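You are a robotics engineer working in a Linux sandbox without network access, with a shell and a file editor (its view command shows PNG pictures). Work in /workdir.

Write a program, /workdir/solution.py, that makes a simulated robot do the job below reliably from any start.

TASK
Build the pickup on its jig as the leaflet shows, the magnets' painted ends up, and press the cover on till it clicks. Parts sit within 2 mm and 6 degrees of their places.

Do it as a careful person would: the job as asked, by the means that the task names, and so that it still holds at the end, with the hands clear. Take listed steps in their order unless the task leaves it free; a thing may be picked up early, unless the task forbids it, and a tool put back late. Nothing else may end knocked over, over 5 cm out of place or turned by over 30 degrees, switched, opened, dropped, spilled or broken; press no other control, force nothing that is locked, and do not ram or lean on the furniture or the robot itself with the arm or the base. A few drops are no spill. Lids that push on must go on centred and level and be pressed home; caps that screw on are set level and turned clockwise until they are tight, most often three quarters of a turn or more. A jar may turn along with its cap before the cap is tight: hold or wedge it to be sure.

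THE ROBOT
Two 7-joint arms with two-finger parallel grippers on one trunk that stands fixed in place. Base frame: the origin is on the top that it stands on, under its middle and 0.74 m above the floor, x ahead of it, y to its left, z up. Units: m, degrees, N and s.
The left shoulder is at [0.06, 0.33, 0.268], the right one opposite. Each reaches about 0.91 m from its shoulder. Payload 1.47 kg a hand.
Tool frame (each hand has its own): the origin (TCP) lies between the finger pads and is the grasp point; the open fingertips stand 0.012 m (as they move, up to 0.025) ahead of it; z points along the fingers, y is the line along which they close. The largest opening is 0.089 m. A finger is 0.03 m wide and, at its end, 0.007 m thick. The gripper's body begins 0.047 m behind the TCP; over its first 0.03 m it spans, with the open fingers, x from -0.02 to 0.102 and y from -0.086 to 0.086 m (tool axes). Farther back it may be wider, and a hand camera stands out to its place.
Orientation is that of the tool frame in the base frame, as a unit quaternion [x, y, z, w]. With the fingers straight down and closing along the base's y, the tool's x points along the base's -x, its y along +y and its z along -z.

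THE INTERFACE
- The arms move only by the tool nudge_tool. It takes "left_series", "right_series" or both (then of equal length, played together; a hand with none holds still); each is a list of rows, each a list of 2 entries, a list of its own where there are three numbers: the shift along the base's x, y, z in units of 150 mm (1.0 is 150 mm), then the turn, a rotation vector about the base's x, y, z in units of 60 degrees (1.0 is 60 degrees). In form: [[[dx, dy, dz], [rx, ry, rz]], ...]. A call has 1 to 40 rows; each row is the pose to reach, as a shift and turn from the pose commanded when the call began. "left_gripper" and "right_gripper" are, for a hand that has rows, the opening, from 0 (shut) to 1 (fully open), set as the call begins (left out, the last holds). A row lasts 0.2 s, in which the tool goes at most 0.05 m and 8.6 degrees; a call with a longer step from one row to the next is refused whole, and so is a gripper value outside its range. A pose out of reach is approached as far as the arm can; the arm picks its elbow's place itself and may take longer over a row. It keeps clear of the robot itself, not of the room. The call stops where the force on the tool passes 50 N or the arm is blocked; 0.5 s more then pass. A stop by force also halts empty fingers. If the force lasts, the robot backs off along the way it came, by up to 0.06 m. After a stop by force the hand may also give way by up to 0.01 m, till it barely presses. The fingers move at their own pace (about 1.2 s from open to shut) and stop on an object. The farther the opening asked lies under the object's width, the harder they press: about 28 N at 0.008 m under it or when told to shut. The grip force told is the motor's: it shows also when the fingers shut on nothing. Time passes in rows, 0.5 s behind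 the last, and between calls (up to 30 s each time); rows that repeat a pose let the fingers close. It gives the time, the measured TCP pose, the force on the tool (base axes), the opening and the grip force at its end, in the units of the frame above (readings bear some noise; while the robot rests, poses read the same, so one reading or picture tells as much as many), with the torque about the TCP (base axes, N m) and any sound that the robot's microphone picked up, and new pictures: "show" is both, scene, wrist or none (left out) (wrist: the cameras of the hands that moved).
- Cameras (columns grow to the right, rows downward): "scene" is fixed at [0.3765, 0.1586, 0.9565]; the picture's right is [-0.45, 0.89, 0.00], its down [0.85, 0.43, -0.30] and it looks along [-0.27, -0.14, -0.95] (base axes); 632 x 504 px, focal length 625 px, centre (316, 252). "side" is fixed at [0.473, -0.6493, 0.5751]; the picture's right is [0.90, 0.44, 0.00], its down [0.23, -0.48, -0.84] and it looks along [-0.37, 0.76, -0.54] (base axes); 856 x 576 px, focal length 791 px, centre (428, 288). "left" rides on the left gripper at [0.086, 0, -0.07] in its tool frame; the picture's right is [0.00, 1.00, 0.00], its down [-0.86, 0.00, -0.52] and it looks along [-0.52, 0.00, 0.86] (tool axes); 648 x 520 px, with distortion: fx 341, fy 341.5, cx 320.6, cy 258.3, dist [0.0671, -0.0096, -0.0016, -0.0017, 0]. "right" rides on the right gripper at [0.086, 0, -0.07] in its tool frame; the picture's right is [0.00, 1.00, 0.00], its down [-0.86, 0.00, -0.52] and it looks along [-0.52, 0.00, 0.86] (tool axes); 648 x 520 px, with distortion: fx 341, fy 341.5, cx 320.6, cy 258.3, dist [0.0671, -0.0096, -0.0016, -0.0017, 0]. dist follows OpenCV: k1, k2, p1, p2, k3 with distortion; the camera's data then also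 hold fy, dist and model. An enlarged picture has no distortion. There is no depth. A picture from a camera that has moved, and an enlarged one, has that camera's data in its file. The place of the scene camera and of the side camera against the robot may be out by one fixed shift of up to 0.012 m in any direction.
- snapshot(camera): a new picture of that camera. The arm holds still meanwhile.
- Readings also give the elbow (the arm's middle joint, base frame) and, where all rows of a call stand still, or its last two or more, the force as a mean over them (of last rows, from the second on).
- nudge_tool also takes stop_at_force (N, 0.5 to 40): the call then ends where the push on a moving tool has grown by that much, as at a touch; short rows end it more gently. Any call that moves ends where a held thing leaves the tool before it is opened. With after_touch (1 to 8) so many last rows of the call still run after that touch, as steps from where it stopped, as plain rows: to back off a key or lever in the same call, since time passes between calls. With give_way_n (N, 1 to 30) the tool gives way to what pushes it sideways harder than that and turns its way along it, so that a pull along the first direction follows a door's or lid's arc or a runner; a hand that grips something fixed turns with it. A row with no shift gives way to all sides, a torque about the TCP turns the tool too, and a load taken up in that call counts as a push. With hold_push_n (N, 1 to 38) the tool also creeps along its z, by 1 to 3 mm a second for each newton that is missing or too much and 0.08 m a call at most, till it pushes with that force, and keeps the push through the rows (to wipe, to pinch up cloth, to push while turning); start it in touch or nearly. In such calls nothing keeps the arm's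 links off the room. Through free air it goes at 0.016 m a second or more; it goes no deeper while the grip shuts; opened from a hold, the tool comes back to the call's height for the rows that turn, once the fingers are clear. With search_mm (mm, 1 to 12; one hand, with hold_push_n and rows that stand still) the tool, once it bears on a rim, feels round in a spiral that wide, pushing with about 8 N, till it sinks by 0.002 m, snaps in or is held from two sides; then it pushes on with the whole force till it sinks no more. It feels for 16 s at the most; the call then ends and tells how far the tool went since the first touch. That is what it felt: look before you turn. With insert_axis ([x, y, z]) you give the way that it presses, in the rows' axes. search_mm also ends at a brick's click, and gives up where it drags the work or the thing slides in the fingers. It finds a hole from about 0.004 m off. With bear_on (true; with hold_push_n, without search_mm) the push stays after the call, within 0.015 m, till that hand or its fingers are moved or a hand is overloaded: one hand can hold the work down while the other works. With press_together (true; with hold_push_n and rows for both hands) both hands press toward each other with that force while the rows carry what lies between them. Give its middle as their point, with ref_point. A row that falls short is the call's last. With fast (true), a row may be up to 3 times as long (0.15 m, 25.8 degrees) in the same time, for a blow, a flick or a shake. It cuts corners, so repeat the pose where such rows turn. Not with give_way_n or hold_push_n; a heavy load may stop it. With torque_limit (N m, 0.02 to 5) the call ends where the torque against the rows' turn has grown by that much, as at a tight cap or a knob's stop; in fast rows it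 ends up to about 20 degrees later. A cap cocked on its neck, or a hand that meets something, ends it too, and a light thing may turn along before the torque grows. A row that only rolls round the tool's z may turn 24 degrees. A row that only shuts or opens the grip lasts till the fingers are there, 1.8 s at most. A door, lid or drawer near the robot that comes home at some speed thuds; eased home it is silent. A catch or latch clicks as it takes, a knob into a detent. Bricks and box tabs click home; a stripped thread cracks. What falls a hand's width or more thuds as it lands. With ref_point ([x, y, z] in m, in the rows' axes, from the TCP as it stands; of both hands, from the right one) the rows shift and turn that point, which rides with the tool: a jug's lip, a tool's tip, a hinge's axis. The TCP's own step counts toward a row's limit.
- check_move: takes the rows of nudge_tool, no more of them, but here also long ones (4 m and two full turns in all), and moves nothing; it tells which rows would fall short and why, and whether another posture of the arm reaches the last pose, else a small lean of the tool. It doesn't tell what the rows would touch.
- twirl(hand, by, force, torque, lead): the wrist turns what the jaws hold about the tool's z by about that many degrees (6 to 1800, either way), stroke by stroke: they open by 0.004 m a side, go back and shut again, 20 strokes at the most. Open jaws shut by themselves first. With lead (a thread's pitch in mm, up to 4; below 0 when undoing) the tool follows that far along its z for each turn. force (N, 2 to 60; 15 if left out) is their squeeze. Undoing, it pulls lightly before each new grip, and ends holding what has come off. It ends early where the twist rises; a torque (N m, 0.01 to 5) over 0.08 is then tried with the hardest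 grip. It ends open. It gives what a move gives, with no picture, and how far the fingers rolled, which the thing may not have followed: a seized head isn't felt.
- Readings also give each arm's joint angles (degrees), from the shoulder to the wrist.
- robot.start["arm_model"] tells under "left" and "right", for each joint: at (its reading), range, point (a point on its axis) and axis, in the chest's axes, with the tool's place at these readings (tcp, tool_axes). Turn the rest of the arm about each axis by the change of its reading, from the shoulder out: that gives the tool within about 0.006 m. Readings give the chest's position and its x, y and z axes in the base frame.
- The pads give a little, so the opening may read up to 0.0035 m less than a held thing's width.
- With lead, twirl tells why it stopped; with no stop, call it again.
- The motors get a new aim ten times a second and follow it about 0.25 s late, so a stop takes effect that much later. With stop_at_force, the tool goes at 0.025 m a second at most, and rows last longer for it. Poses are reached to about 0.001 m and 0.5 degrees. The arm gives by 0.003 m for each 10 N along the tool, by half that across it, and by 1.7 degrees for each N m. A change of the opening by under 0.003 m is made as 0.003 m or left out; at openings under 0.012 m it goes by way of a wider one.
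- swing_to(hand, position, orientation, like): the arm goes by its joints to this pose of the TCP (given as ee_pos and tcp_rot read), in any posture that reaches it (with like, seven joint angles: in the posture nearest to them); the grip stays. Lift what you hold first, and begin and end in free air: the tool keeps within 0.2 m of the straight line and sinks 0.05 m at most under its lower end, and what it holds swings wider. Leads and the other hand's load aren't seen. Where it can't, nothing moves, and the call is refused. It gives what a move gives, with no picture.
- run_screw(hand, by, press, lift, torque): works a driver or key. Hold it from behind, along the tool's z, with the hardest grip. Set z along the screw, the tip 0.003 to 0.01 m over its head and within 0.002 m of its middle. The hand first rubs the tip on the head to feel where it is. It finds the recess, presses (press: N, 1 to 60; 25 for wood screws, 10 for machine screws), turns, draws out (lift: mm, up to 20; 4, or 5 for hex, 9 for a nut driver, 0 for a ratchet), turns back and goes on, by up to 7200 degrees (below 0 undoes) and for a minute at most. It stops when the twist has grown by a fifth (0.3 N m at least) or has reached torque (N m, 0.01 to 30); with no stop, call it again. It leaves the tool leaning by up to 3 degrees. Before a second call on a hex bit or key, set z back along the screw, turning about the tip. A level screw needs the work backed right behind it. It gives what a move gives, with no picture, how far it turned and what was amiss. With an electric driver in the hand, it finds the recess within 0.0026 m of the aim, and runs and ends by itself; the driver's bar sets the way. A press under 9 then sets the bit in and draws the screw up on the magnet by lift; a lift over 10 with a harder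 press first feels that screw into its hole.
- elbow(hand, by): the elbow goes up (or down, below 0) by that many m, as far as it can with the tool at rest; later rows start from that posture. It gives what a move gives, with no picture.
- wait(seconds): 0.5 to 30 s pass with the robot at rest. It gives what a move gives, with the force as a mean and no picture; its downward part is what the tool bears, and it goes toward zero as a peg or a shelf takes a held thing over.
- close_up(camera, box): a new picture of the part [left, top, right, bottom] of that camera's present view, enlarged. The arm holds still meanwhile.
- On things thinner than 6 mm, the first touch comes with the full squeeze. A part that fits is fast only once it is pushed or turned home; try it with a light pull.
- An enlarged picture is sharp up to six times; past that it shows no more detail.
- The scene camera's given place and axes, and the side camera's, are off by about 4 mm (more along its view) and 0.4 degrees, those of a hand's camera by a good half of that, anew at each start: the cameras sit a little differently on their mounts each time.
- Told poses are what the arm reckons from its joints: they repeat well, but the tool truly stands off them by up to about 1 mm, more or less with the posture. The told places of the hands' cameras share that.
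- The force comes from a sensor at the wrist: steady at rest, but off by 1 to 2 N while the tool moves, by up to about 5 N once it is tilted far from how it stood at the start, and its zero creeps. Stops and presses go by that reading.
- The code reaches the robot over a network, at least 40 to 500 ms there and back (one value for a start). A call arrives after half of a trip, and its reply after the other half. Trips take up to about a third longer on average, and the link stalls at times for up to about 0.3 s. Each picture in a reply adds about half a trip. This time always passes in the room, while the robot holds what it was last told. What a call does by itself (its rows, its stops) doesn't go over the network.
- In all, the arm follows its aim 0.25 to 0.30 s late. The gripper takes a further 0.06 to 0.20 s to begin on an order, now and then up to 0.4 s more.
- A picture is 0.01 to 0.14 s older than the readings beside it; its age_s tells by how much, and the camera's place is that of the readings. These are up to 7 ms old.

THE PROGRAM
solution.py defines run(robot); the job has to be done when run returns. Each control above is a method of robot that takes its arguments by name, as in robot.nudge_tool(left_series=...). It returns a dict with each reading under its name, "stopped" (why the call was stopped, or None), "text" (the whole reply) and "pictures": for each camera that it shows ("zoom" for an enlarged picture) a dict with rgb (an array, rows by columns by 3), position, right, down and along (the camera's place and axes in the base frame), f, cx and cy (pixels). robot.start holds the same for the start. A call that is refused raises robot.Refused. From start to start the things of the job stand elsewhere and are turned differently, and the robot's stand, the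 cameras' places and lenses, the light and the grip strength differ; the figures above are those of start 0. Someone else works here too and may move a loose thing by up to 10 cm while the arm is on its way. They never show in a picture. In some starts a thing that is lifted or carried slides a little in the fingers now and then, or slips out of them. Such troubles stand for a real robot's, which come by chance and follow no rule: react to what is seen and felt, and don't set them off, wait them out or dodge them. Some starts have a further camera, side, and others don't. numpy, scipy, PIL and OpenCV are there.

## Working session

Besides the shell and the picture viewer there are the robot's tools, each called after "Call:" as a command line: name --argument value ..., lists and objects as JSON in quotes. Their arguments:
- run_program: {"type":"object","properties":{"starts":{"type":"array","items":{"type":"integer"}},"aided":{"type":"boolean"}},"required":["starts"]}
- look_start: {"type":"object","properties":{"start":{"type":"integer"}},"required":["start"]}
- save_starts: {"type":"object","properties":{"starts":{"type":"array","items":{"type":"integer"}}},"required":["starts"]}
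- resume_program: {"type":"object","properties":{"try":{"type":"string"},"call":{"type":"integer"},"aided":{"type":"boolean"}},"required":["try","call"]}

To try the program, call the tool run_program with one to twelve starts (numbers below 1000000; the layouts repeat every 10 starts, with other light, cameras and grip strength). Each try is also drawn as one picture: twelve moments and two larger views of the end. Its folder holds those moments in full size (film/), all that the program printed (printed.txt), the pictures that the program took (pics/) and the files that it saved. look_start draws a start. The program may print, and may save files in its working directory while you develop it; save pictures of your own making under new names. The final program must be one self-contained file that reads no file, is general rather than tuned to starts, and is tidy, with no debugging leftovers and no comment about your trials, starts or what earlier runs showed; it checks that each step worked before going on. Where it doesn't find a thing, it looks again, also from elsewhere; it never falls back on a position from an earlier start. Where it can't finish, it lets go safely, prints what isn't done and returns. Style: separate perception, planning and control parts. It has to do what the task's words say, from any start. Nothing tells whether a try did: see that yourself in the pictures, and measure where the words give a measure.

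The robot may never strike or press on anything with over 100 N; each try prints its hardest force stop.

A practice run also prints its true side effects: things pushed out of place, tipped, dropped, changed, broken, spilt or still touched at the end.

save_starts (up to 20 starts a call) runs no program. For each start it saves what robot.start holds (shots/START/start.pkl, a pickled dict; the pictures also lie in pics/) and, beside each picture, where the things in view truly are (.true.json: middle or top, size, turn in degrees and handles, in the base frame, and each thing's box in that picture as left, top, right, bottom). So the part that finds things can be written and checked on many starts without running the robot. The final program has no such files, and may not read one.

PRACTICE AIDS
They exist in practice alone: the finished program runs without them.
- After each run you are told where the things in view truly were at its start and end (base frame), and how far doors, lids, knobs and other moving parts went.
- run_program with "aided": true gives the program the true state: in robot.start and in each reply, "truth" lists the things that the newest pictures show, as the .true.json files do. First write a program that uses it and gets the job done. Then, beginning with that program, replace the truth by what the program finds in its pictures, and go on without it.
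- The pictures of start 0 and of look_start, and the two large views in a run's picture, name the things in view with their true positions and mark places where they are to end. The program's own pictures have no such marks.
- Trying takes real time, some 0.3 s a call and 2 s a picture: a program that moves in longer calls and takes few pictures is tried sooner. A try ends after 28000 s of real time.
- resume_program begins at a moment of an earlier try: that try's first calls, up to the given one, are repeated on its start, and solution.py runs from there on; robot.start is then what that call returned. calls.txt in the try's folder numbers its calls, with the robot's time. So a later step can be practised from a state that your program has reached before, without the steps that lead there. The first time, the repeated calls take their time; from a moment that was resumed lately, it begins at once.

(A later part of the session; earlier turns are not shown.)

```bash
cd /workdir && cat src/b_models.py
```

```text
# ======================================================================================
# Models: what the things look like and how they can be held
# ======================================================================================

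# Directions in log-colour space in which a thing differs from what lies round it.
ANY, BRIGHT, DARK = np.zeros(3), unit([1, 1, 1]), unit([-1, -1, -1])
BLUE, RED, WOOD = unit([-1, 0, 1]), unit([1, -1, 0]), unit([1, 0, -1])
COPPER = np.array([RED, BRIGHT])  # either, as it may catch the light


def edge_samples(points, tangents, left_faces, right_faces, tone):
    """Rows of (point, tangent, normals of the two faces that meet there, tone, other tone).

    A sample shows where just one of its faces looks at the camera.
    """
    return np.stack(np.broadcast_arrays(points, tangents, left_faces, right_faces, *np.broadcast_to(tone, (2, 3))), 1)


def rim(outline, z, tone, spacing, kind="top"):
    """Samples round an outline: the skyline of a 'top', the near side of a 'foot', or 'all' of it."""
    sides = np.roll(outline, -1, 0) - outline
    lengths = np.linalg.norm(sides, axis=1)
    ends, count = np.cumsum(lengths), int(lengths.sum() / spacing)
    way = (np.arange(count) + 0.5) * ends[-1] / count
    i = np.searchsorted(ends, way)
    points = outline[i] + sides[i] * (1 - (ends[i] - way) / lengths[i])[:, None]
    tangents = np.c_[unit(sides[i]), np.zeros(count)]
    wall = np.cross(tangents, UP)
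    faces = {"top": (UP, wall), "foot": (wall, -UP), "all": (UP, -UP)}[kind]
    return edge_samples(np.c_[points, np.full(count, z)], tangents, *faces, tone)


def flanks(outline, heights, tone):
    """Samples on the upright edges of a prism."""
    walls = np.c_[wall_normals(outline), np.zeros(len(outline))]
    return np.vstack([edge_samples(np.c_[outline, np.full(len(outline), z)], UP, np.roll(walls, 1, 0), walls, tone)
                      for z in heights])


def hole(radius, x, z, tone, spacing=1.2, kind="top"):
    return rim(circle(radius, x, corners=32)[::-1], z, tone, spacing, kind)


def moved_edges(edges, T):
    moved = edges.copy()
    moved[:, :4] = edges[:, :4] @ T[:3, :3].T
    moved[:, 0] += T[:3, 3]
    return moved


def tip_reach(opening):
    """How far the fingertips stand ahead of the TCP."""
    return np.sqrt(55.0 ** 2 - (opening / 2 - 9) ** 2) - 30


@dataclass(eq=False)
class Grasp:
    tool: np.ndarray  # the tool's pose in the thing's frame
    width: float  # between the fingers
    cost: float

    @property
    def jaws(self):
        """The openings of the fingers while they hold the thing and while they go round it."""
        return self.width, self.width + (7 if self.width < 10 else 10)


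def grasp(point, width, R, offset=0.0, inset=0.0, cost=0.0):
    """The grasp that brings a point of the thing to a spot of the pads, offset from their middle, inset from their end."""
    return Grasp(rigid(point - R @ [offset, 0, tip_reach(width) - inset], R), width, cost)


def leaning_cost(lean):
    return (0.8 if lean > 0 else 0.4) * abs(lean) + 0.08 * max(abs(lean) - 30, 0) ** 2


def bar_grasps(width, y, levels, aside):
    """Grasps across a long part, at its middle or some way aside, with the fingertips at one of the levels."""
    return [grasp(np.array([x, y, level]), width, fingers_down(facing, lean), 9 * np.sign(lean),
                  cost=8 * rank + 1.5 * leaning_cost(lean) + 16 * (x != 0))
            for rank, level in enumerate(levels) for x in (0, -aside, aside)
            for facing in (0, 180) for lean in (0, -12, 12, -24, 24, -36, -45)]


def pin_grasps(width, top):
    """Grasps on the top of a standing pin."""
    upright = [(7, 0, offset, cost) for offset, cost in ((0, 0), (-8, 5), (8, 5), (-12, 14), (12, 14))]
    leaning = [(depth, lean, offset * np.sign(lean), cost + leaning_cost(lean)) for lean in (-15, 15, -27, 27, -40)
               for depth, offset, cost in ((7, 11, 5), (7, 14, 22), (6, 3, 18), (4, 12, 45))]
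    return [grasp(UP * (top - depth), width, fingers_down(0, lean), offset, cost=cost)
            for depth, lean, offset, cost in upright + leaning]


def lying_grasps(width, top):
    """Grasps on a pin that lies with its x axis down: across its top end, or end to end, which only serves to move it."""
    across = grasp(UP * (top - 3.5), width, fingers_down(0, -90), -11.5, 2.6)
    return [across] + [grasp(UP * top / 2, top, fingers_down(0, -90) @ spin("z", turn + skew), offset, 2.6, 30 + abs(skew))
                       for turn in (90, -90) for skew in (0, -10, 10, -20, 20) for offset in (0, -8, 8, -11, 11)]


@dataclass(eq=False)
class Shape:
    """A kind of thing. Its frame has x along its length, z up and its origin in its foot."""
    name: str
    tone: np.ndarray
    level: float  # the height of its plainest edges
    solids: list
    edges: np.ndarray
    turns: tuple = (0,)  # turns about z that leave it looking the same
    grasps: list = field(default_factory=list)
    lying_grasps: list = field(default_factory=list)
    proof: float = 0.55  # the support that tells it from look-alikes

    @property
    def height(self):
        return max(solid.high for solid in self.solids)


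@dataclass(eq=False)
class Thing:
    shape: Shape
    pose: np.ndarray
    support: float = 1.0  # the share of its edges in sight that the pictures bore out
    sight: float = 1.0  # the share of its edges that were in sight

    @property
    def merit(self):
        return self.support * np.sqrt(self.sight)

    @property
    def solids(self):
        return [solid.placed(self.pose) for solid in self.shape.solids]

    @property
    def middle(self):
        return carried(self.pose, UP * self.shape.height / 2)

    @property
    def cap(self):
        return carried(self.pose, UP * self.shape.level)

    @property
    def tilt(self):
        return angle_between(self.pose[:3, 2], UP)

    @property
    def lies(self):
        return self.tilt > 45

    @property
    def corners(self):
        return carried(self.pose, [(x, y, z) for solid in self.shape.solids for x, y in solid.outline
                                   for z in (solid.low, solid.high)])

    @property
    def way_out(self):
        """The shift that takes fingers that are round it clear of it."""
        return 34 * UP if self.lies else 22 * self.pose[:3, 2]

    def grasps(self):
        """Yields (tool pose, grasp) for all ways of taking it."""
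        if self.lies:
            yield from ((self.pose @ g.tool, g) for g in self.shape.lying_grasps)
        else:
            yield from ((self.pose @ flat(0, 0, 0, turn) @ g.tool, g) for g in self.shape.grasps for turn in self.shape.turns)


PIN_X, PIN_TOP, POLE_X, POLE_RADIUS = 39.0, 38.0, (np.arange(6) - 2.5) * 10.45, 3.1
PEDESTAL_TOP, PLATE_THICKNESS, BOBBIN_HEIGHT, COVER_SEAT = 27.4, 1.6, 15.0, 31.3
FLANGE = np.array([[20, -19], [44, -5], [44, 5], [36, 11], [-36, 11], [-44, 5], [-44, -5], [-20, -19]], float)


def jig_shape():
    base, pedestal = rectangle(130, 80), rectangle(87.6, 16.5, y=-1.5)
    solids = [Solid(base, 0, 17.8), Solid(pedestal, 17.8, PEDESTAL_TOP)]
    edges = [rim(base, 17.6, BLUE, 4), rim(base, 0, BLUE, 4, "foot"), rim(rectangle(128.4, 79.6), 17.6, BRIGHT, 4, "foot"),
             rim(pedestal, PEDESTAL_TOP, ANY, 3), rim(pedestal, PEDESTAL_TOP - 0.2, BRIGHT, 3, "foot")]
    for s in (-1, 1):
        post, pin = circle(2, 17 * s, 14.6), circle(1.5, PIN_X * s)
        solids += [Solid(post, 17.8, 30.8), Solid(pin, PEDESTAL_TOP, PIN_TOP - 2)]
        edges += [rim(circle(1.55, 17 * s, 14.6), 30.6, WOOD, 0.6), flanks(post, np.linspace(21, 30, 8), WOOD),
                  flanks(pin, np.linspace(31, 35, 4), ANY)]
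    return Shape("jig", BLUE, 17.6, solids, np.vstack(edges))


def plate_shape():
    top = PLATE_THICKNESS
    edges = [rim(FLANGE, top, COPPER, 1.5), rim(FLANGE, 0, COPPER, 1.5, "foot")]
    edges += [hole(1.9, PIN_X * s, top, COPPER, 0.8) for s in (-1, 1)]
    return Shape("base plate", COPPER, top, [Solid(FLANGE, 0, top)], np.vstack(edges),
                 grasps=bar_grasps(30.0, -4, [-1.5], 7), proof=0.8)


def bobbin_shape():
    top = rounded(67, 16, 7.99)
    edges = [rim(FLANGE, 2, DARK, 1.5), rim(FLANGE, 0, DARK, 1.5, "foot"), rim(top, BOBBIN_HEIGHT, DARK, 2.5)]
    edges += [hole(3.3, x, BOBBIN_HEIGHT, BRIGHT, kind="all") for x in POLE_X]
    edges += [hole(1.9, PIN_X * s, 2, ANY, 0.8) for s in (-1, 1)]
    return Shape("bobbin", DARK, 2.0, [Solid(FLANGE, 0, 2), Solid(top, 2, BOBBIN_HEIGHT)], np.vstack(edges),
                 grasps=bar_grasps(16.0, 0, [7, 10], 14))


def cover_shape():
    body = rounded(71.5, 20, 8)
    ears = np.array([[42.5, -4], [44, -2.5], [44, 2.5], [42.5, 4], [35, 5], [-35, 5], [-42.5, 4], [-44, 2.5],
                     [-44, -2.5], [-42.5, -4], [-35, -5], [35, -5]], float)
    edges = [rim(body, 13.3, BRIGHT, 2), rim(body, 0, BRIGHT, 2.5, "foot"), rim(ears, 1.5, BRIGHT, 1.2)]
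    edges += [hole(3.45, x, 14, BRIGHT, 0.8) for x in POLE_X] + [hole(1.9, PIN_X * s, 1.5, BRIGHT, 0.8) for s in (-1, 1)]
    return Shape("cover", BRIGHT, 14.0, [Solid(body, 0, 14), Solid(ears, 0, 1.5)], np.vstack(edges), (0, 180),
                 bar_grasps(19.7, 0, [6, 9.7], 14), proof=0.75)


def magnet_shape(name, tone, length):
    body, cap = circle(POLE_RADIUS, corners=32), circle(POLE_RADIUS + 0.05, corners=32)
    edges = [rim(body, length - 0.45, tone, 0.6), rim(cap, length - 3.25, tone, 0.6, "foot"),
             flanks(cap, np.linspace(length - 3.0, length - 0.8, 5), tone),
             flanks(body, np.arange(1, length - 4, 1.0), ANY), rim(body, 0.2, ANY, 0.9, "foot")]
    return Shape(name, tone, length - 1.4, [Solid(circle(POLE_RADIUS, corners=12), 0, length)], np.vstack(edges),
                 tuple(range(0, 360, 15)), pin_grasps(6.3, length), lying_grasps(6.3, length))


def slab_shape(name, length, width, height, holes=()):
    outline = rounded(length, width, 4)
    edges = [rim(outline, height - 0.5, WOOD, 3), rim(outline, 0, WOOD, 3, "foot")]
    edges += [hole(3.6, x, height, BRIGHT, 2) for x in holes]
    return Shape(name, WOOD, height, [Solid(outline, 0, height)], np.vstack(edges), (0, 180))


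JIG, PLATE, BOBBIN, COVER = jig_shape(), plate_shape(), bobbin_shape(), cover_shape()
RED_MAGNET, BLUE_MAGNET = magnet_shape("red magnet", RED, 22.0), magnet_shape("blue magnet", BLUE, 19.0)
MAGNETS = (RED_MAGNET, BLUE_MAGNET)
RACK_HOLES, RACK_FLOOR = (np.arange(6) - 2.5) * 24, 10.0
RACK, BOARD = slab_shape("rack", 160, 50, 17, RACK_HOLES), slab_shape("board", 120, 190, 9)


def leaflet_shape():
    """The leaflet leans back, towards +y, from its foot line."""
    back = rigid(R=spin("x", 54))
    face = rectangle(420, 328, y=164)
    stand = Solid(np.array([[0, 0], [200, 0], [193, 265]], float), -212, 212, rigid(R=spin("z", 90) @ spin("x", 90)))
    edges = moved_edges(rim(face, 0, BRIGHT, 5, "all"), back)
    return Shape("leaflet", BRIGHT, 2.0, [stand], edges[edges[:, 0, 2] < 120])


LEAFLET = leaflet_shape()


def finger_shape(opening):
    """The two fingers in the tool frame, with the lines that bound them as the hand's camera sees them."""
    w, tip = opening / 2, tip_reach(opening)
    lines = [((16, 7, -14), (16, 7, -4)), ((14.8, 6.4, -1.2), (14.8, 2.7, -1.2)), ((11, 0, -2.3), (-11, 0, -2.3)),
             ((-13.8, 0, -6), (-13.8, 0, -30)), ((8.5, 13.8, -28), (8.5, 13.8, -13)), ((7, 13.1, -10.8), (7, 9.5, -10.8))]
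    solids, edges = [], []
    for s in (-1, 1):
        solids += [Solid(rectangle(31, 7, y=s * (w + 3.5)), tip - 46, tip),
                   Solid(rectangle(17, 7, y=s * (w + 10.5)), tip - 46, tip - 9),
                   Solid(rectangle(40, 40, y=s * (w + 24)), tip - 90, tip - 36)]
        for line in lines:
            start, end = ((np.array(line) + [0, w, tip]) * [1, s, 1])[::-s]
            edges.append(edge_samples(np.linspace(start, end, 12), unit(end - start), UP, -UP, DARK))
    return Shape("fingers", DARK, tip, solids, np.vstack(edges))


@dataclass(eq=False)
class Step:
    """A part and its seat in the jig's frame. Lifts are heights of the part above its seat."""
    name: str
    shape: Shape
    seat: np.ndarray
    mouth: float  # the lift at which it meets what it goes on or into
    caught: float  # under this lift it is surely on or in
    aim: float  # the lift down to which the hand takes it


BOBBIN_SEAT = PEDESTAL_TOP + PLATE_THICKNESS
POLES = [(2, RED_MAGNET), (3, RED_MAGNET), (1, BLUE_MAGNET), (4, BLUE_MAGNET), (0, BLUE_MAGNET), (5, BLUE_MAGNET)]
STEPS = [Step("base plate", PLATE, flat(0, 0, PEDESTAL_TOP, 0), PIN_TOP - PEDESTAL_TOP, 7.0, -0.5),
         Step("bobbin", BOBBIN, flat(0, 0, BOBBIN_SEAT, 0), PIN_TOP - BOBBIN_SEAT, 4.0, -0.5),
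         *[Step(f"{shape.name} in hole {i + 1}", shape, flat(POLE_X[i], 0, BOBBIN_SEAT, 0), BOBBIN_HEIGHT, 10.5, 7.0)
           for i, shape in POLES],
         Step("cover", COVER, flat(0, 0, COVER_SEAT, 0), BOBBIN_SEAT + RED_MAGNET.height - COVER_SEAT, 4.0, 0.0)]
```

```bash
cd /workdir && cat src/g_job.py
```

```text
# ======================================================================================
# The job
# ======================================================================================

@dataclass
class Hold:
    """A part in a hand."""
    pick: Option
    grip: np.ndarray  # the part's pose in the tool frame
    failures: int = 0


class Job:
    STATIONS = [(180, y, 480) for y in (-260, 0, 260, -500, 500)] + [(-100, y, 480) for y in (-150, 150)]
    STATIONS += [(x, y, 330) for x in (100, 280) for y in (-330, -110, 110, 330)]
    ATTEMPTS = 10

    def __init__(self, robot):
        self.hands, self.planner, self.bench = Hands(robot), Planner(robot.start), Bench()
        self.eyes = Eyes(self.hands)
        self.behind = UNSEEN_ROWS
        self.hold = None
        self.astray = False  # whether a part has got away since the table was looked over
        self.setting = None  # where a hand went to set the present part in, as long as it may be there

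    def run(self):
        try:
            for hand in HANDS:
                tool = self.hands.tool(hand)
                self.hands.move(hand, raised(tool, max(380 - tool[2, 3], 0)))
            for step in STEPS:
                self.build(step)
        except (Trouble, Impasse) as trouble:
            print(f"Stopped: {trouble}. Not done: {', '.join(step.name for step in STEPS if step not in self.bench.built)}.")
        for tidy in [self.set_aside] + [lambda hand=hand: self.park(hand) for hand in HANDS]:
            try:
                tidy()
            except Trouble as trouble:
                print(f"While clearing away: {trouble}")

    def build(self, step):
        """Takes a step's part, sets it in and sees it home, going on from wherever a trouble leaves things."""
        clicks = self.hands.clicks
        for _ in range(self.ATTEMPTS):
            try:
                if self.hold and self.hold.failures >= 2:
                    self.set_aside()
                if not self.hold and not self.setting:
                    self.pick(step)
                if self.hold:
                    self.place(step)
                self.see_home(step, clicks)
            except Trouble as trouble:
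                print(f"{step.name}: {trouble}")
                if self.hold and self.still_holds():
                    self.hold.failures += 1
                elif self.hold:
                    self.hold, self.astray = None, True
            else:
                self.bench.built.append(step)
                self.planner.shunned, self.setting = [], None
                return
        raise Impasse(f"gave up on the {step.name}")

    # ---------------------------------------------------------------------- getting about

    def room(self, *without):
        return self.bench.solids(*without) + self.behind + OUT_OF_BOUNDS

    def ranked(self, options, *without):
        return self.planner.ranked(options, self.hands.postures(), self.room(*without))

    def rise(self, hand):
        hover = hovering(self.hands.aims[hand])
        if hover[2, 3] > self.hands.aims[hand][2, 3] + 3:
            self.hands.move(hand, hover)

    def swing_round(self, hand, goal):
        """Takes an arm to a posture, by another way if the robot refuses one."""
        hands = self.hands
        self.rise(hand)
        for berth in (1.0, 1.6, 0.5, 2.4):
            route = self.planner.route(hand, hands.posture(hand), goal, hands.opening(hand), self.room(),
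                                       hands.posture(other_hand(hand)), berth)
            if route:
                with suppress(Refusal):
                    for posture in route:
                        hands.swing(hand, self.planner.arms[hand].tool(posture), posture)
                    return
        raise Trouble(f"no clear way for the {hand} arm")

    def park(self, hand):
        if np.abs(self.hands.posture(hand) - PARKED).max() > 20:
            self.swing_round(hand, PARKED)

    def is_at(self, option):
        """Whether a short straight move takes the hand to an option's pose."""
        posture, way = self.hands.posture(option.hand), gap(self.hands.tool(option.hand), option.hover)
        return np.abs(posture - option.posture).max() < 25 and np.linalg.norm(way[:2]) < 25 and np.linalg.norm(way[3:]) < 20

    def go_above(self, option):
        self.park(other_hand(option.hand))
        if not self.is_at(option):
            self.swing_round(option.hand, option.posture)
        if not (self.hold and self.hold.pick.hand == option.hand):
            self.eyes.true_up(option.hand)

    def hover(self, option, opening=None):
        self.go_above(option)
        self.rise(option.hand)
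        self.hands.move(option.hand, option.hover, opening)

    # ---------------------------------------------------------------------- looking

    def look_down_at(self, x, y, length, width, distance=480):
        centre = np.array([x, y, 0.0])
        for option in self.ranked(viewpoints(centre, distance, (0, 180), self.eyes.mounts)):
            self.go_above(option)
            return self.eyes.view(option.hand, centre + np.c_[rectangle(length, width), np.zeros(4)])
        return None

    def survey(self, *shapes):
        """Looks over the table; farther afield, and then from nearer by, as long as one of some shapes is missing."""
        bench, views = self.bench, []
        for count, (x, y, distance) in enumerate(self.STATIONS):
            views += filter(None, [self.look_down_at(x, y, 0.77 * distance, 0.96 * distance, distance)])
            if count < 2:
                continue
            for view in views:
                bench.search(FIXTURES, view)
            if bench.all(JIG) and self.behind is UNSEEN_ROWS:
                self.find_leaflet()
            for view in views:
                bench.search(PARTS, view)
            while views:
                bench.review(views.pop())
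            if bench.knows(*shapes):
                self.astray = False
                return
        raise Impasse(f"the {next(shape.name for shape in shapes if not bench.knows(shape))} is nowhere to be seen")

    def find_leaflet(self):
        jig = self.bench.one(JIG).pose
        view = self.look_down_at(*carried(jig, (0, 220, 0))[:2], 260, 600)
        leaflet = view and find_fixture(LEAFLET, view, heading(jig[:3, 0]))
        if leaflet and leaflet.support > 0.45:
            self.bench.swap([], [leaflet])
        self.behind = back_row(self.bench.one(JIG), self.bench.one(LEAFLET))

    # ---------------------------------------------------------------------- picking

    def placings(self, step, hand, grasp, grip, *without):
        seat = self.bench.seated(step).pose
        options = [Option(hand, raised(seat @ flat(0, 0, 0, turn), step.caught) @ inverse(grip), 0.0, grasp.jaws, UP * 22)
                   for turn in step.shape.turns]
        return self.ranked(options, *without)

    def plan_pick(self, step, things):
        """The cheapest way of taking one of some things and setting it in; failing that, of taking one at all."""
        ways = [self.ranked([Option(hand, tool, g.cost, g.jaws, thing.way_out, thing, g)
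                             for tool, g in thing.grasps() for hand in HANDS], thing) for thing in things]
        best, placing_costs = None, {}
        for option in itertools.islice(heapq.merge(*ways, key=lambda option: option.cost), 150):
            if best and option.cost > best.cost - 25:
                break
            key = option.hand, option.grasp
            if key not in placing_costs:
                placing = next(self.placings(step, *key, inverse(option.grasp.tool), option.thing), None)
                placing_costs[key] = placing.cost if placing else DETOUR_COST
            if not best or option.cost + placing_costs[key] < best.cost:
                best = replace(option, cost=option.cost + placing_costs[key])
        return best

    def follow_up(self, option, thing):
        """The same option for its thing as newly seen, if that still serves."""
        if thing.lies != option.thing.lies:
            return None
        tool = min((tool for tool, g in thing.grasps() if g is option.grasp),
                   key=lambda tool: np.linalg.norm(gap(tool, option.tool)[3:]))
        again = replace(option, tool=tool, thing=thing, way_out=thing.way_out)
        return self.planner.confirmed(again, self.room(thing)) if self.is_at(again) else None

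    def look_closer(self, things):
        for thing in things:
            for option in itertools.islice(self.ranked(viewpoints(thing.middle, 230, range(0, 360, 30), self.eyes.mounts)), 1):
                self.go_above(option)
                self.bench.review(self.eyes.view_round(option.hand, thing.middle, 100))

    def approach(self, step):
        """Brings a hand close over a step's part, looking ever more closely; gives the grasp to take."""
        bench, eyes, shape = self.bench, self.eyes, step.shape
        for _ in range(5):
            if self.astray or not bench.knows(JIG, shape):
                self.survey(JIG, shape)
            option = self.plan_pick(step, bench.candidates(step))
            if not option or option.cost > DETOUR_COST:
                self.look_closer(bench.candidates(step))
                option = self.plan_pick(step, bench.candidates(step)) or self.plan_pick(step, bench.all(shape))
            if not option:
                bench.swap(bench.all(shape), [])
                raise Trouble("no way of taking it")
            self.planner.shunned.append(option)
            self.hover(option, option.jaws[1])
            wide = eyes.view_round(option.hand, option.thing.middle, 100)
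            bench.review(wide)
            thing = bench.nearest(shape, option.thing.middle, 20)
            option = thing and self.follow_up(option, thing)
            if option:
                self.hands.move(option.hand, option.close)
                measured = bench.measure(thing, [eyes.view_round(option.hand, thing.middle, 52), wide])
                bench.swap([thing], [measured] if measured else [])
                option = measured and self.follow_up(option, measured)
            if option:
                return option
            self.planner.shunned.pop()
        raise Trouble("it could not be made out well enough to take it")

    def pick(self, step):
        option = self.approach(step)
        hands, hand = self.hands, option.hand
        aim = hands.line_up(hand, option.tool, [0.85 * option.way_out])
        hands.feel_towards(hand, raised(aim, -5 * option.thing.lies), 4)
        if gap(option.tool, hands.tool(hand))[:3] @ unit(option.way_out) > 2:
            raise Trouble("the fingers met something on their way down")
        self.hold = Hold(option, inverse(option.grasp.tool))
        hands.set_opening(hand, 0)
        if not self.still_holds():
            width = hands.opening(hand)
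            self.let_go()
            raise Trouble(f"the fingers closed to {width:.1f} mm")
        self.hold.grip[[0, 2], 3] += carried(inverse(hands.tool(hand)), option.tool[:3, 3])[[0, 2]]
        self.bench.swap([option.thing], [])
        hands.move(hand, option.close, step=8.0)

    def still_holds(self):
        return abs(self.hands.opening(self.hold.pick.hand) - self.hold.pick.grasp.width) < 1.2

    def let_go(self):
        """Opens the fingers and draws them out upwards."""
        pick, self.hold = self.hold.pick, None
        self.hands.set_opening(pick.hand, pick.jaws[1])
        self.hands.move(pick.hand, raised(self.hands.aims[pick.hand], 24), step=10.0)

    def set_aside(self):
        """Sets a held part down, if it can where it is easier to take."""
        if not self.hold:
            return
        pick, grip = self.hold.pick, self.hold.grip
        options = [Option(pick.hand, raised(pose, 1) @ inverse(grip), cost, pick.jaws, UP * 22, Thing(pick.thing.shape, pose))
                   for pose, cost in self.planner.resting_places(pick.thing, self.room())]
        option = next(self.ranked(options), pick)
        self.hover(option)
        self.hands.feel_towards(pick.hand, raised(self.hands.line_up(pick.hand, option.tool, [option.way_out]), -5), 4)
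        self.bench.swap([], [option.thing])
        self.setting = None
        self.let_go()

    # ---------------------------------------------------------------------- placing

    def view_assembly(self, hand, step, surely=True):
        """Looks at the assembly and corrects where it is believed to stand."""
        part = Thing(step.shape, self.hands.tool(hand) @ self.hold.grip) if self.hold else self.bench.seated(step)
        view = self.eyes.view(hand, np.vstack([self.bench.base()[0].corners, part.corners]))
        if not self.bench.sight_assembly(view, part.solids, surely):
            raise Trouble("the jig is not where it was")
        return view

    def seating(self, step, seat):
        """The tool pose that puts the held part on a seat with the least turn."""
        tool = self.hands.tool(self.hold.pick.hand)
        return min((seat @ flat(0, 0, 0, turn) @ inverse(self.hold.grip) for turn in step.shape.turns),
                   key=lambda pose: np.linalg.norm(gap(tool, pose)[3:]))

    def sight_held(self, step):
        """Measures the assembly and the held part in one picture; gives the tool pose that seats the part."""
        hand = self.hold.pick.hand
        view, tool = self.view_assembly(hand, step), self.hands.tool(hand)
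        held = find_held(step.shape, tool, self.hold.grip, view)
        if held.support < 0.4 or not self.still_holds():
            raise Trouble("it can't be made out between the fingers")
        self.hold.grip = inverse(tool) @ held.pose
        seat = self.bench.seated(step).pose
        if step.shape in MAGNETS:
            seat = slid(seat, carried(seat, UP * step.mouth), view.eye, step.seat[2, 3] + step.mouth)
        return self.seating(step, seat)

    def aim(self, step):
        """Holds the part just over the assembly till the pictures agree on where it has to go."""
        goal = self.seating(step, self.bench.seated(step).pose)
        clear = max(thing.corners[:, 2].max() for thing in [self.bench.one(JIG)] + self.bench.assembly()) + 7
        for _ in range(3):
            self.hands.move(self.hold.pick.hand, raised(goal, clear - step.seat[2, 3]))
            goal, before = self.sight_held(step), goal
            way = gap(before, goal)
            if np.linalg.norm(way[:3]) < 2.5 and np.linalg.norm(way[3:]) < 2:
                break
        return goal

    def place(self, step):
        hand = self.hold.pick.hand
        if not self.bench.knows(JIG):
            self.survey(JIG)
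        option = next(self.placings(step, hand, self.hold.pick.grasp, self.hold.grip), None)
        if not option:
            self.set_aside()
            raise Trouble("it had to be set down for another grasp")
        self.planner.shunned.append(option)
        self.hover(option)
        self.setting = option
        self.view_assembly(hand, step, surely=False)
        for search in (False, True, True):
            lift = self.insert(step, self.aim(step), search)
            if not self.still_holds():
                raise Trouble("it left the fingers")
            if lift < step.caught + 1:
                self.planner.shunned.pop()
                return self.let_go()
            self.hands.move(hand, raised(self.hands.aims[hand], 6))
        raise Trouble(f"it stays {lift:.1f} mm above its seat")

    def insert(self, step, goal, search):
        """Lowers the held part on to its pins or into its hole by touch; gives the lift at which it stays."""
        hands, hand = self.hands, self.hold.pick.hand
        aim = hands.line_up(hand, goal, [UP * (step.mouth + 6), UP * (step.mouth + 4)], self.hold.grip)
        hands.feel_towards(hand, raised(aim, step.aim), 8 if step.shape is COVER else 4)
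        lift = gap(goal, hands.tool(hand))[2]
        if lift > step.caught + 1 and step.shape in MAGNETS and not search:
            # It stands on the bobbin's top, which tells how far it sticks out of the fingers.
            tool = hands.tool(hand)
            pose, eye = tool @ self.hold.grip, (tool @ self.eyes.mounts[hand])[:3, 3]
            self.hold.grip = inverse(tool) @ slid(pose, pose[:3, 3], eye, pose[2, 3] + step.mouth - lift)
        elif lift > step.caught + 1 and search:
            hands.feel_for_hole(hand, 6, 3)
        return gap(goal, hands.tool(hand))[2]

    def see_home(self, step, clicks):
        """Sees that a part that was let go sits in its place, and presses on it where that is needed."""
        if not self.bench.knows(JIG):
            self.survey(JIG)
        hand = self.setting.hand
        lift = self.bench.lift_of(step, self.view_assembly(hand, step)) if self.is_at(self.setting) else None
        if lift is None:
            self.hover(self.setting, 40)
            lift = self.bench.lift_of(step, self.view_assembly(hand, step, surely=False))
        if lift is not None and lift < step.caught + 2:
            if step.shape is COVER:
                lift = self.press(step, (26, 32, 38), lambda: self.hands.clicks > clicks)
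            elif lift > 1.5:
                lift = self.press(step, (6,))
        if lift is None or abs(lift) > 2:
            self.setting, self.astray = None, True
            raise Trouble("it is not in its place")

    def press(self, step, forces, done=lambda: False):
        """Presses a part down with the fingertips, ever harder till it is done; gives the lift at which it stays."""
        hands, seated = self.hands, self.bench.seated(step)
        opening = 10.0 if step.shape is COVER else 0.0
        top = rigid(UP * (step.shape.height + tip_reach(opening)))
        seat = shifted(seated.pose, UP * (step.seat[2, 3] - seated.pose[2, 3]))
        options = [Option(hand, raised(seat, 1) @ top @ rigid(R=fingers_down(turn)) @ rigid((0, offset, 0)), abs(offset),
                          (opening, opening), UP * 22)
                   for hand in HANDS for turn in {0, 180, *step.shape.turns}
                   for offset in ((0, -4, 4) if step.shape in MAGNETS else (0,))]
        option = next(self.ranked(options), None)
        if not option:
            raise Trouble("no hand can press on it")
        hand = option.hand
        self.go_above(option)
        hands.move(hand, option.close, opening)
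        aim = hands.line_up(hand, option.tool, [UP * 20, UP * 18])
        for force in forces:
            hands.feel_towards(hand, raised(aim, -8 - force / 2), force)
            lift = gap(option.tool, hands.tool(hand))[2] + 1
            hands.move(hand, raised(aim, lift + 4), step=10.0)
            if done():
                break
        hands.move(hand, raised(aim, 24), step=10.0)
        return lift


def run(robot):
    Job(robot).run()
```

```bash
cd /workdir && cat src/c_see.py src/c_see2.py
```

```text
# ======================================================================================
# Perception: pictures, and finding a shape in them
# ======================================================================================

def camera_pose(picture):
    axes = np.column_stack([picture["right"], picture["down"], picture["along"]])
    return rigid(1000 * np.array(picture["position"]), Rotation.from_matrix(axes).as_matrix())


class View:
    """An undistorted picture, the pose of its camera and the solids that block its sight."""

    def __init__(self, picture, pose, blinds=()):
        self.pose, self.eye, self.blinds = pose, pose[:3, 3], list(blinds)
        self.focal, self.centre = picture["f"], np.array([picture["cx"], picture["cy"]]) - 0.5
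        self.image = cv2.GaussianBlur(np.log(picture["rgb"].astype(np.float32) + 12), (0, 0), 0.8)
        self.size = np.array(self.image.shape[1::-1])

    def project(self, points):
        p = (points - self.eye) @ self.pose[:3, :3]
        return self.centre + self.focal * p[..., :2] / np.maximum(p[..., 2:], 1.0)

    def scale(self, point):
        """Pixels to a millimetre at a point."""
        return self.focal / max((point - self.eye) @ self.pose[:3, 2], 1.0)

    def at_height(self, points, z):
        """Where the lines of sight through the points reach a height."""
        rays = points - self.eye
        return self.eye + rays * (z - self.eye[2]) / rays[..., 2:]

    def footprint(self, z):
        """Where the picture's corners fall on a level plane, or a far point for those that don't."""
        rays = unit(np.c_[rectangle(*self.size, *(self.size / 2 - self.centre)), np.full(4, self.focal)]) @ self.pose[:3, :3].T
        return self.eye + rays * (z - self.eye[2]) / np.minimum(rays[:, 2:], -0.2)

    def aim(self, z):
        return self.at_height(carried(self.pose, np.r_[self.size / 2 - self.centre, self.focal]), z)

    def colours(self, pixels, blur=0.0):
        image = cv2.GaussianBlur(self.image, (0, 0), blur) if blur > 0.5 else self.image
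        return cv2.remap(image, pixels.astype(np.float32), None, cv2.INTER_LINEAR, borderMode=cv2.BORDER_REPLICATE)

    def frames(self, points):
        pixels = self.project(points)
        return np.all((pixels > 3) & (pixels < self.size - 4), -1)

    def shows(self, points, solids=()):
        seen = self.frames(points)
        for solid in self.blinds:
            seen &= ~solid.hides(points, self.eye, 0.2)
        for solid in solids:
            seen &= ~solid.hides(points, self.eye)
        return seen


def facing_edges(edges, eye, solids=()):
    """The edge samples that show from a point, with tangents that have the thing on their left."""
    left, right = ((edges[:, k] * (eye - edges[:, 0])).sum(1) > 0 for k in (2, 3))
    edges = edges.copy()
    edges[right, 1] *= -1
    edges = edges[left != right]
    for solid in solids:
        edges = edges[~solid.hides(edges[:, 0], eye)]
    return edges


def find_edges(view, edges, reach):
    """Looks across each edge sample, so many pixels either way, for the likeliest step in colour.

    Gives the pixels found, the directions searched, how far each step can be trusted, and whether its tone is right.
    """
    pixels = view.project(edges[:, 0])
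    along = unit(view.project(edges[:, 0] + 0.1 * edges[:, 1]) - pixels)
    inward = along[:, ::-1] * [1, -1]
    steps = np.arange(-np.ceil(reach) - 2, np.ceil(reach) + 2.5)
    lines = pixels[:, None] + steps[:, None] * inward[:, None]
    profile = np.mean([view.colours(lines + k * along[:, None]) for k in (-1.5, 0, 1.5)], 0)
    change = profile[:, 2:] - profile[:, :-2]
    plain, toned = np.linalg.norm(change, axis=2), np.einsum("nsc,ntc->nst", change, edges[:, 4:]).max(2)
    toned = np.where(edges[:, 4].any(1)[:, None], toned, 0.7 * plain)
    strength = np.maximum(toned, 0) + 0.3 * plain
    before, peak, after = strength[:, :-2], strength[:, 1:-1], strength[:, 2:]
    merit = np.sqrt(peak) * ((peak >= before) & (peak >= after)) * np.exp(-0.7 * (steps[2:-2] / reach) ** 2)
    best = np.arange(len(edges)), merit.argmax(1)
    fraction = 0.5 * (before - after)[best] / np.minimum((before - 2 * peak + after)[best], -1e-6)
    offsets = steps[2:-2][best[1]] + np.clip(fraction, -0.5, 0.5)
    trust = np.clip(peak[best] / 0.04 - 0.5, 0, 1) * (merit[best] > 0)
    return pixels + offsets[:, None] * inward, inward, trust, toned[:, 1:-1][best] > 0


class Match:
    """A thing's edges paired with the steps in colour that the views show within some millimetres of them."""

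    def __init__(self, thing, views, reach, others=()):
        edges, self.pairs, trust, in_tone, facing = moved_edges(thing.shape.edges, thing.pose), [], [[]], [[]], 0
        for view in views:
            shown = facing_edges(edges, view.eye, thing.solids)
            facing += len(shown)
            shown = shown[view.shows(shown[:, 0], others)]
            if len(shown):
                scale = view.scale(thing.middle)
                pixels, inward, trusted, toned = find_edges(view, shown, max(2.0, reach * scale))
                self.pairs.append((view, carried(inverse(thing.pose), shown[:, 0]), pixels, inward / (1 + scale / 4)))
                trust.append(trusted)
                in_tone.append(toned)
        self.trust, self.in_tone = np.concatenate(trust), np.concatenate(in_tone)
        self.sight = len(self.trust) / max(facing, 1)

    def misses(self, pose):
        """How far each edge is off at a pose, in units of a pixel and a quarter of a millimetre."""
        return np.concatenate([[]] + [((view.project(carried(pose, points)) - pixels) * inward).sum(1)
                                      for view, points, pixels, inward in self.pairs])

    def support(self, pose, tolerance=0.6):
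        borne_out = self.trust * (0.4 + 0.6 * self.in_tone) * (np.abs(self.misses(pose)) < tolerance)
        return float(borne_out.sum() / max(len(borne_out), 1) * min(self.sight / 0.25, 1))


def fit(thing, views, spread, reach=2.0, others=(), pivot=0.0):
    """The thing, moved so that its edges lie on those in the views.

    spread: how far it may be from where it is believed to be, along and about its own axes, which meet at the height pivot.
    """
    def pose(change):
        return thing.pose @ rigid(UP * pivot) @ twist(change) @ rigid(-UP * pivot)

    change, prior = np.zeros(6), np.diag(np.asarray(spread, float) ** -2.0)
    for stage in (reach, 0.6 * reach, 0.3 * reach + 0.2, 0.5, 0.4):
        match = Match(Thing(thing.shape, pose(change)), views, stage, others)
        for _ in range(3):
            miss = match.misses(pose(change))
            slopes = np.column_stack([match.misses(pose(change + 0.01 * e)) - miss for e in np.eye(6)]) / 0.01
            weights = match.trust / (1 + (miss / (0.8 * stage)) ** 2) * 80 / max(len(miss), 80) / 0.3 ** 2
            change -= np.linalg.solve(slopes.T * weights @ slopes + prior, slopes.T * weights @ miss + prior @ change)
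    return Thing(thing.shape, pose(change), match.support(pose(change)), match.sight)


class Plan:
    """What a view shows of a level plane, as a picture in the base frame's x and y."""

    def __init__(self, view, z, cell, around=None, radius=400.0):
        around, corners = view.aim(z) if around is None else around, view.footprint(z)[:, :2]
        low = np.maximum(corners.min(0), around[:2] - radius)
        high = np.maximum(np.minimum(corners.max(0), around[:2] + radius), low + 8 * cell)
        x, y = np.meshgrid(*[np.arange(a, b, cell) for a, b in zip(low, high)])
        self.cell, self.points = cell, np.dstack([x, y, np.full(x.shape, float(z))])
        self.image = view.colours(view.project(self.points), 0.35 * cell * view.scale(view.aim(z)))
        self.seen = view.frames(self.points).astype(np.uint8)

    def slopes(self, tone):
        """The directions in which a tone rises, each as long as the rise is plain, up to one."""
        level = self.image @ tone.astype(np.float32)
        rise = np.dstack([cv2.Sobel(level, -1, 1, 0), cv2.Sobel(level, -1, 0, 1)]) / 4
        rise *= cv2.erode(self.seen, np.ones((3, 3)))[..., None]
        return rise / np.sqrt((rise ** 2).sum(2, keepdims=True) + 0.08 ** 2)


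def peaks(score, apart, count):
    """Indices of the highest values that lie some cells apart, best first."""
    tops = np.argwhere(score >= cv2.dilate(score, np.ones((2 * int(apart) + 1,) * 2)))
    return [tuple(top) for top in tops[np.argsort(-score[tuple(tops.T)])[:count]]]


def guesses(shape, tone, plan, yaws, count):
    """The level poses at which a shape's plainest edges best match the steps of a tone in a plan view."""
    edges = shape.edges[np.abs(shape.edges[:, 0, 2] - shape.level) < 2.5]
    half = int(np.linalg.norm(edges[:, 0, :2], axis=1).max() / plan.cell) + 2
    slopes = cv2.copyMakeBorder(plan.slopes(tone), half, half, half, half, cv2.BORDER_CONSTANT)
    slopes = cv2.GaussianBlur(slopes, (0, 0), 0.7)
    scores = []
    for yaw in yaws:
        turned = moved_edges(edges, flat(0, 0, 0, yaw))
        columns, rows = np.round(turned[:, 0, :2] / plan.cell).astype(int).T + half
        template = np.zeros((2 * half + 1, 2 * half + 1, 2), np.float32)
        np.add.at(template, (rows, columns), np.cross(UP, turned[:, 1])[:, :2] / len(edges))
        scores.append(cv2.matchTemplate(slopes, template, cv2.TM_CCORR))
    best, which = np.max(scores, 0), np.argmax(scores, 0)
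    return [flat(*(plan.points[top] - UP * shape.level), yaws[which[top]]) for top in peaks(best, 5 / plan.cell, count)]


# ======================================================================================
# Perception: finding the things of the job
# ======================================================================================

FIXTURES, PARTS = (JIG, RACK, BOARD), (PLATE, BOBBIN, COVER)
LEVEL, LOOSE = (5, 5, 2, 0.15, 0.15, 3), (4, 4, 5, 10, 5, 4)
STANDING, LEANING, LYING = (2, 2, 0.01, 0.01, 0.01, 0.01), (0.5, 0.5, 0.01, 4, 4, 0.01), (0.01, 2, 2, 8, 0.01, 0.01)
RARITY = {STANDING: 0.0, LEANING: 0.08, LYING: 0.14}
CAP_TONES = {RED_MAGNET: np.array([1, -1.5, 0.5]), BLUE_MAGNET: np.array([-1, 0, 1])}


def best_of(things):
    return max(things, key=lambda thing: thing.merit, default=None)


def solids_of(things):
    return [solid for thing in things for solid in thing.solids]


def true_mount(view, tool, opening):
    """The camera's pose on its hand, from how it sees the fingers; None if they are not plain to see."""
    shape = finger_shape(opening)
    fingers = best_of(fit(Thing(shape, tool @ rigid(shift)), [view], (3, 3, 4, 0.25, 0.25, 0.25), 2.5)
                      for shift in itertools.product((0, -3.5, 3.5), repeat=3))
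    return inverse(fingers.pose) @ view.pose if fingers.support > 0.8 else None


def find_fixture(shape, view, yaw=None):
    """A large thing that stands level on the table, turned anyhow or to about a yaw."""
    yaws = np.arange(0, 180, 3.0) if yaw is None else yaw + np.arange(-42, 43, 1.5)
    poses = guesses(shape, shape.tone, Plan(view, shape.level, 2.5), yaws, 3)
    poses += [pose @ flat(0, 0, 0, 180) for pose in poses if shape is JIG and yaw is None]
    return best_of(fit(Thing(shape, pose), [view], LEVEL, 4.0) for pose in poses)


def find_part(shape, view, floor=10.0):
    """The plate, the bobbin or the cover, lying level or propped on an edge."""
    plan, yaws = Plan(view, floor + shape.level, 1.6), np.arange(0, 360 / len(shape.turns), 5.0)
    poses = [pose for tone in np.atleast_2d(shape.tone) for pose in guesses(shape, tone, plan, yaws, 3)]
    poses += [pose @ rigid((0, -8, 0), spin("z", 180)) for pose in poses if len(shape.turns) == 1]
    best = best_of(fit(Thing(shape, pose), [view], LOOSE, 3.0) for pose in poses)
    if 0.3 < best.support < 0.85:
        top = rigid(UP * shape.height)
        level = flat(*carried(best.pose, top[:3, 3]), heading(best.pose[:3, 0]))
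        tilts = [rigid(R=spin("x", roll) @ spin("y", pitch)) for roll in (-26, 0, 26) for pitch in (-9, 0, 9)]
        best = best_of([best] + [fit(Thing(shape, level @ tilt @ inverse(top)), [view], LOOSE, 3.0) for tilt in tilts])
    return best


def refit(thing, view, others=(), height=None):
    """A thing that is known to within a few millimetres, as a new view shows it; level if its height is given."""
    pose, spread = thing.pose, LOOSE
    if height is not None:
        pose, spread = flat(*pose[:2, 3], height, heading(pose[:3, 0])), LEVEL
    return best_of(fit(Thing(thing.shape, shifted(pose, shift)), [view], spread, 3.0, others)
                   for shift in ((0, 0, 0), (4, 4, 0), (4, -4, 0), (-4, 4, 0), (-4, -4, 0)))


def cap_spots(shape, view):
    """Points on the lines of sight along which a dot of a magnet's paint stands out from all round it."""
    plan = Plan(view, shape.level, 0.8)
    paint = cv2.GaussianBlur(plan.image @ CAP_TONES[shape].astype(np.float32), (0, 0), 1.0 / plan.cell)
    span = np.arange(-10, 11) * plan.cell
    ring = np.abs(np.hypot(span[:, None], span) - 6.3) < 0.6 * plan.cell
    contrast = (paint - cv2.dilate(paint, ring.astype(np.uint8))) * cv2.erode(plan.seen, np.ones((11, 11)))
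    return [plan.points[(np.linalg.norm(plan.points - plan.points[top], axis=2) < 6) & (paint > paint[top] - contrast[top] / 2)].mean(0)
            for top in peaks(contrast, 6 / plan.cell, 12) if contrast[top] > 0.36]


def floor_under(point, ground):
    """The height at which a thing would rest there, on the table or on one of some level things."""
    return max([solid.top for solid in solids_of(ground) if solid.distance((*point[:2], solid.top - 0.8)) < 0], default=0.0)


def slid(pose, point, eye, height):
    """A pose, moved along the line of sight till a point that rides with it is at a height.

    A picture tells a thing's direction much better than its distance.
    """
    return shifted(pose, (point - eye) * (height - point[2]) / (point - eye)[2])


def grounded(thing, view, ground):
    """A fixture set on the table, or a part lifted out of what it lies on."""
    floor = 0.0 if thing.shape in FIXTURES else min(floor_under(corner, ground) for corner in thing.corners)
    lift = floor - (thing.pose[2, 3] if thing.shape in FIXTURES else thing.corners[:, 2].min())
    if lift < 0 and thing.shape not in FIXTURES:
        return thing
    return replace(thing, pose=slid(thing.pose, thing.cap, view.eye, thing.cap[2] + lift))


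def magnet_guesses(shape, view, spot, ground):
    """Yields (pose, spread) for the ways a magnet could stand, lie or lean in the rack with its cap on a line of sight."""
    nearest = min(ground, key=lambda thing: thing.solids[0].distance(spot), default=None)
    along = (1, 0, 0) if nearest is None else nearest.pose[:3, 0]
    holes = [carried(rack.pose, (x, 0, RACK_FLOOR)) for rack in ground if rack.shape is RACK for x in RACK_HOLES]
    for floor in {0.0} | {solid.top for solid in solids_of(ground) if solid.distance(view.at_height(spot, solid.top)) < 40}:
        foot = view.at_height(spot, floor + shape.level) - shape.level * UP
        if floor_under(foot, ground) == floor and all(np.linalg.norm(foot - bottom) > 10 for bottom in holes):
            yield rigid(foot, axes_from(UP, along)), STANDING
        for axis in map(level_direction, range(0, 360, 10)):
            foot = view.at_height(spot, floor + POLE_RADIUS) - shape.level * axis
            if floor_under(foot + axis * shape.height / 2, ground) == floor:
                yield rigid(foot, axes_from(axis, -UP)), LYING
    for bottom in holes:
        cap, pivot = view.at_height(spot, RACK_FLOOR + shape.level), bottom + 4 * UP
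        if np.linalg.norm((cap - bottom)[:2]) < 2:
            yield rigid(cap - shape.level * UP, axes_from(UP, along)), STANDING
        if angle_between(cap - pivot, UP) < 22:
            yield rigid(pivot - 4 * unit(cap - pivot), axes_from(cap - pivot, along)), LEANING


def find_magnet(shape, spot, views, ground):
    """The magnet whose cap the first view shows at a spot; all views help to tell how it stands."""
    others = [solid for solid in solids_of(ground) if solid.distance(spot) < 40]

    def promise(guess):
        match = Match(Thing(shape, guess[0]), views, 0.8, others)
        return (match.support(guess[0]) + match.support(guess[0], 1.3)) / 2

    guessed = list(magnet_guesses(shape, views[0], spot, ground))
    lying = sorted((guess for guess in guessed if guess[1] is LYING), key=promise)[-2:]
    fitted = [(fit(Thing(shape, pose), views, spread, 1.3, others).pose, spread)
              for pose, spread in [guess for guess in guessed if guess[1] is not LYING] + lying]
    best = max(fitted, key=lambda guess: promise(guess) - RARITY[guess[1]], default=None)
    return best and replace(fit(Thing(shape, best[0]), views[:1], best[1], 0.6, others), support=promise(best))


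def find_held(shape, tool, grip, view):
    """A part between the fingers, which may have slid or turned in the plane of their pads."""
    spread, pivot = (3, 0.5, 2, 2, 3, 0.7), shape.height - 4
    slips = [(0, 0, 0), (0, -3, 0), (0, -6, 0), (0, 0, -10), (0, 0, 10), (3, 0, 0), (-3, 0, 0)]
    if shape in MAGNETS:
        # It is too small to show its distance, so it is taken to slide only along its axis.
        grip = rigid(grip[:3, 3], axes_from(grip[:3, 2], np.cross((0, 1, 0), grip[:3, 2])))
        spread, slips = (0.01, 0.3, 3, 0.5, 2, 0.01), slips[:5]
    starts = [tool @ grip @ rigid((x, 0, z + pivot), spin("y", turn)) @ rigid(-UP * pivot) for x, z, turn in slips]
    found = [fit(Thing(shape, pose), [view], spread, 1.6, pivot=pivot) for pose in starts]
    return max(found, key=lambda part: part.support + 0.1 * (part is found[0]))
```

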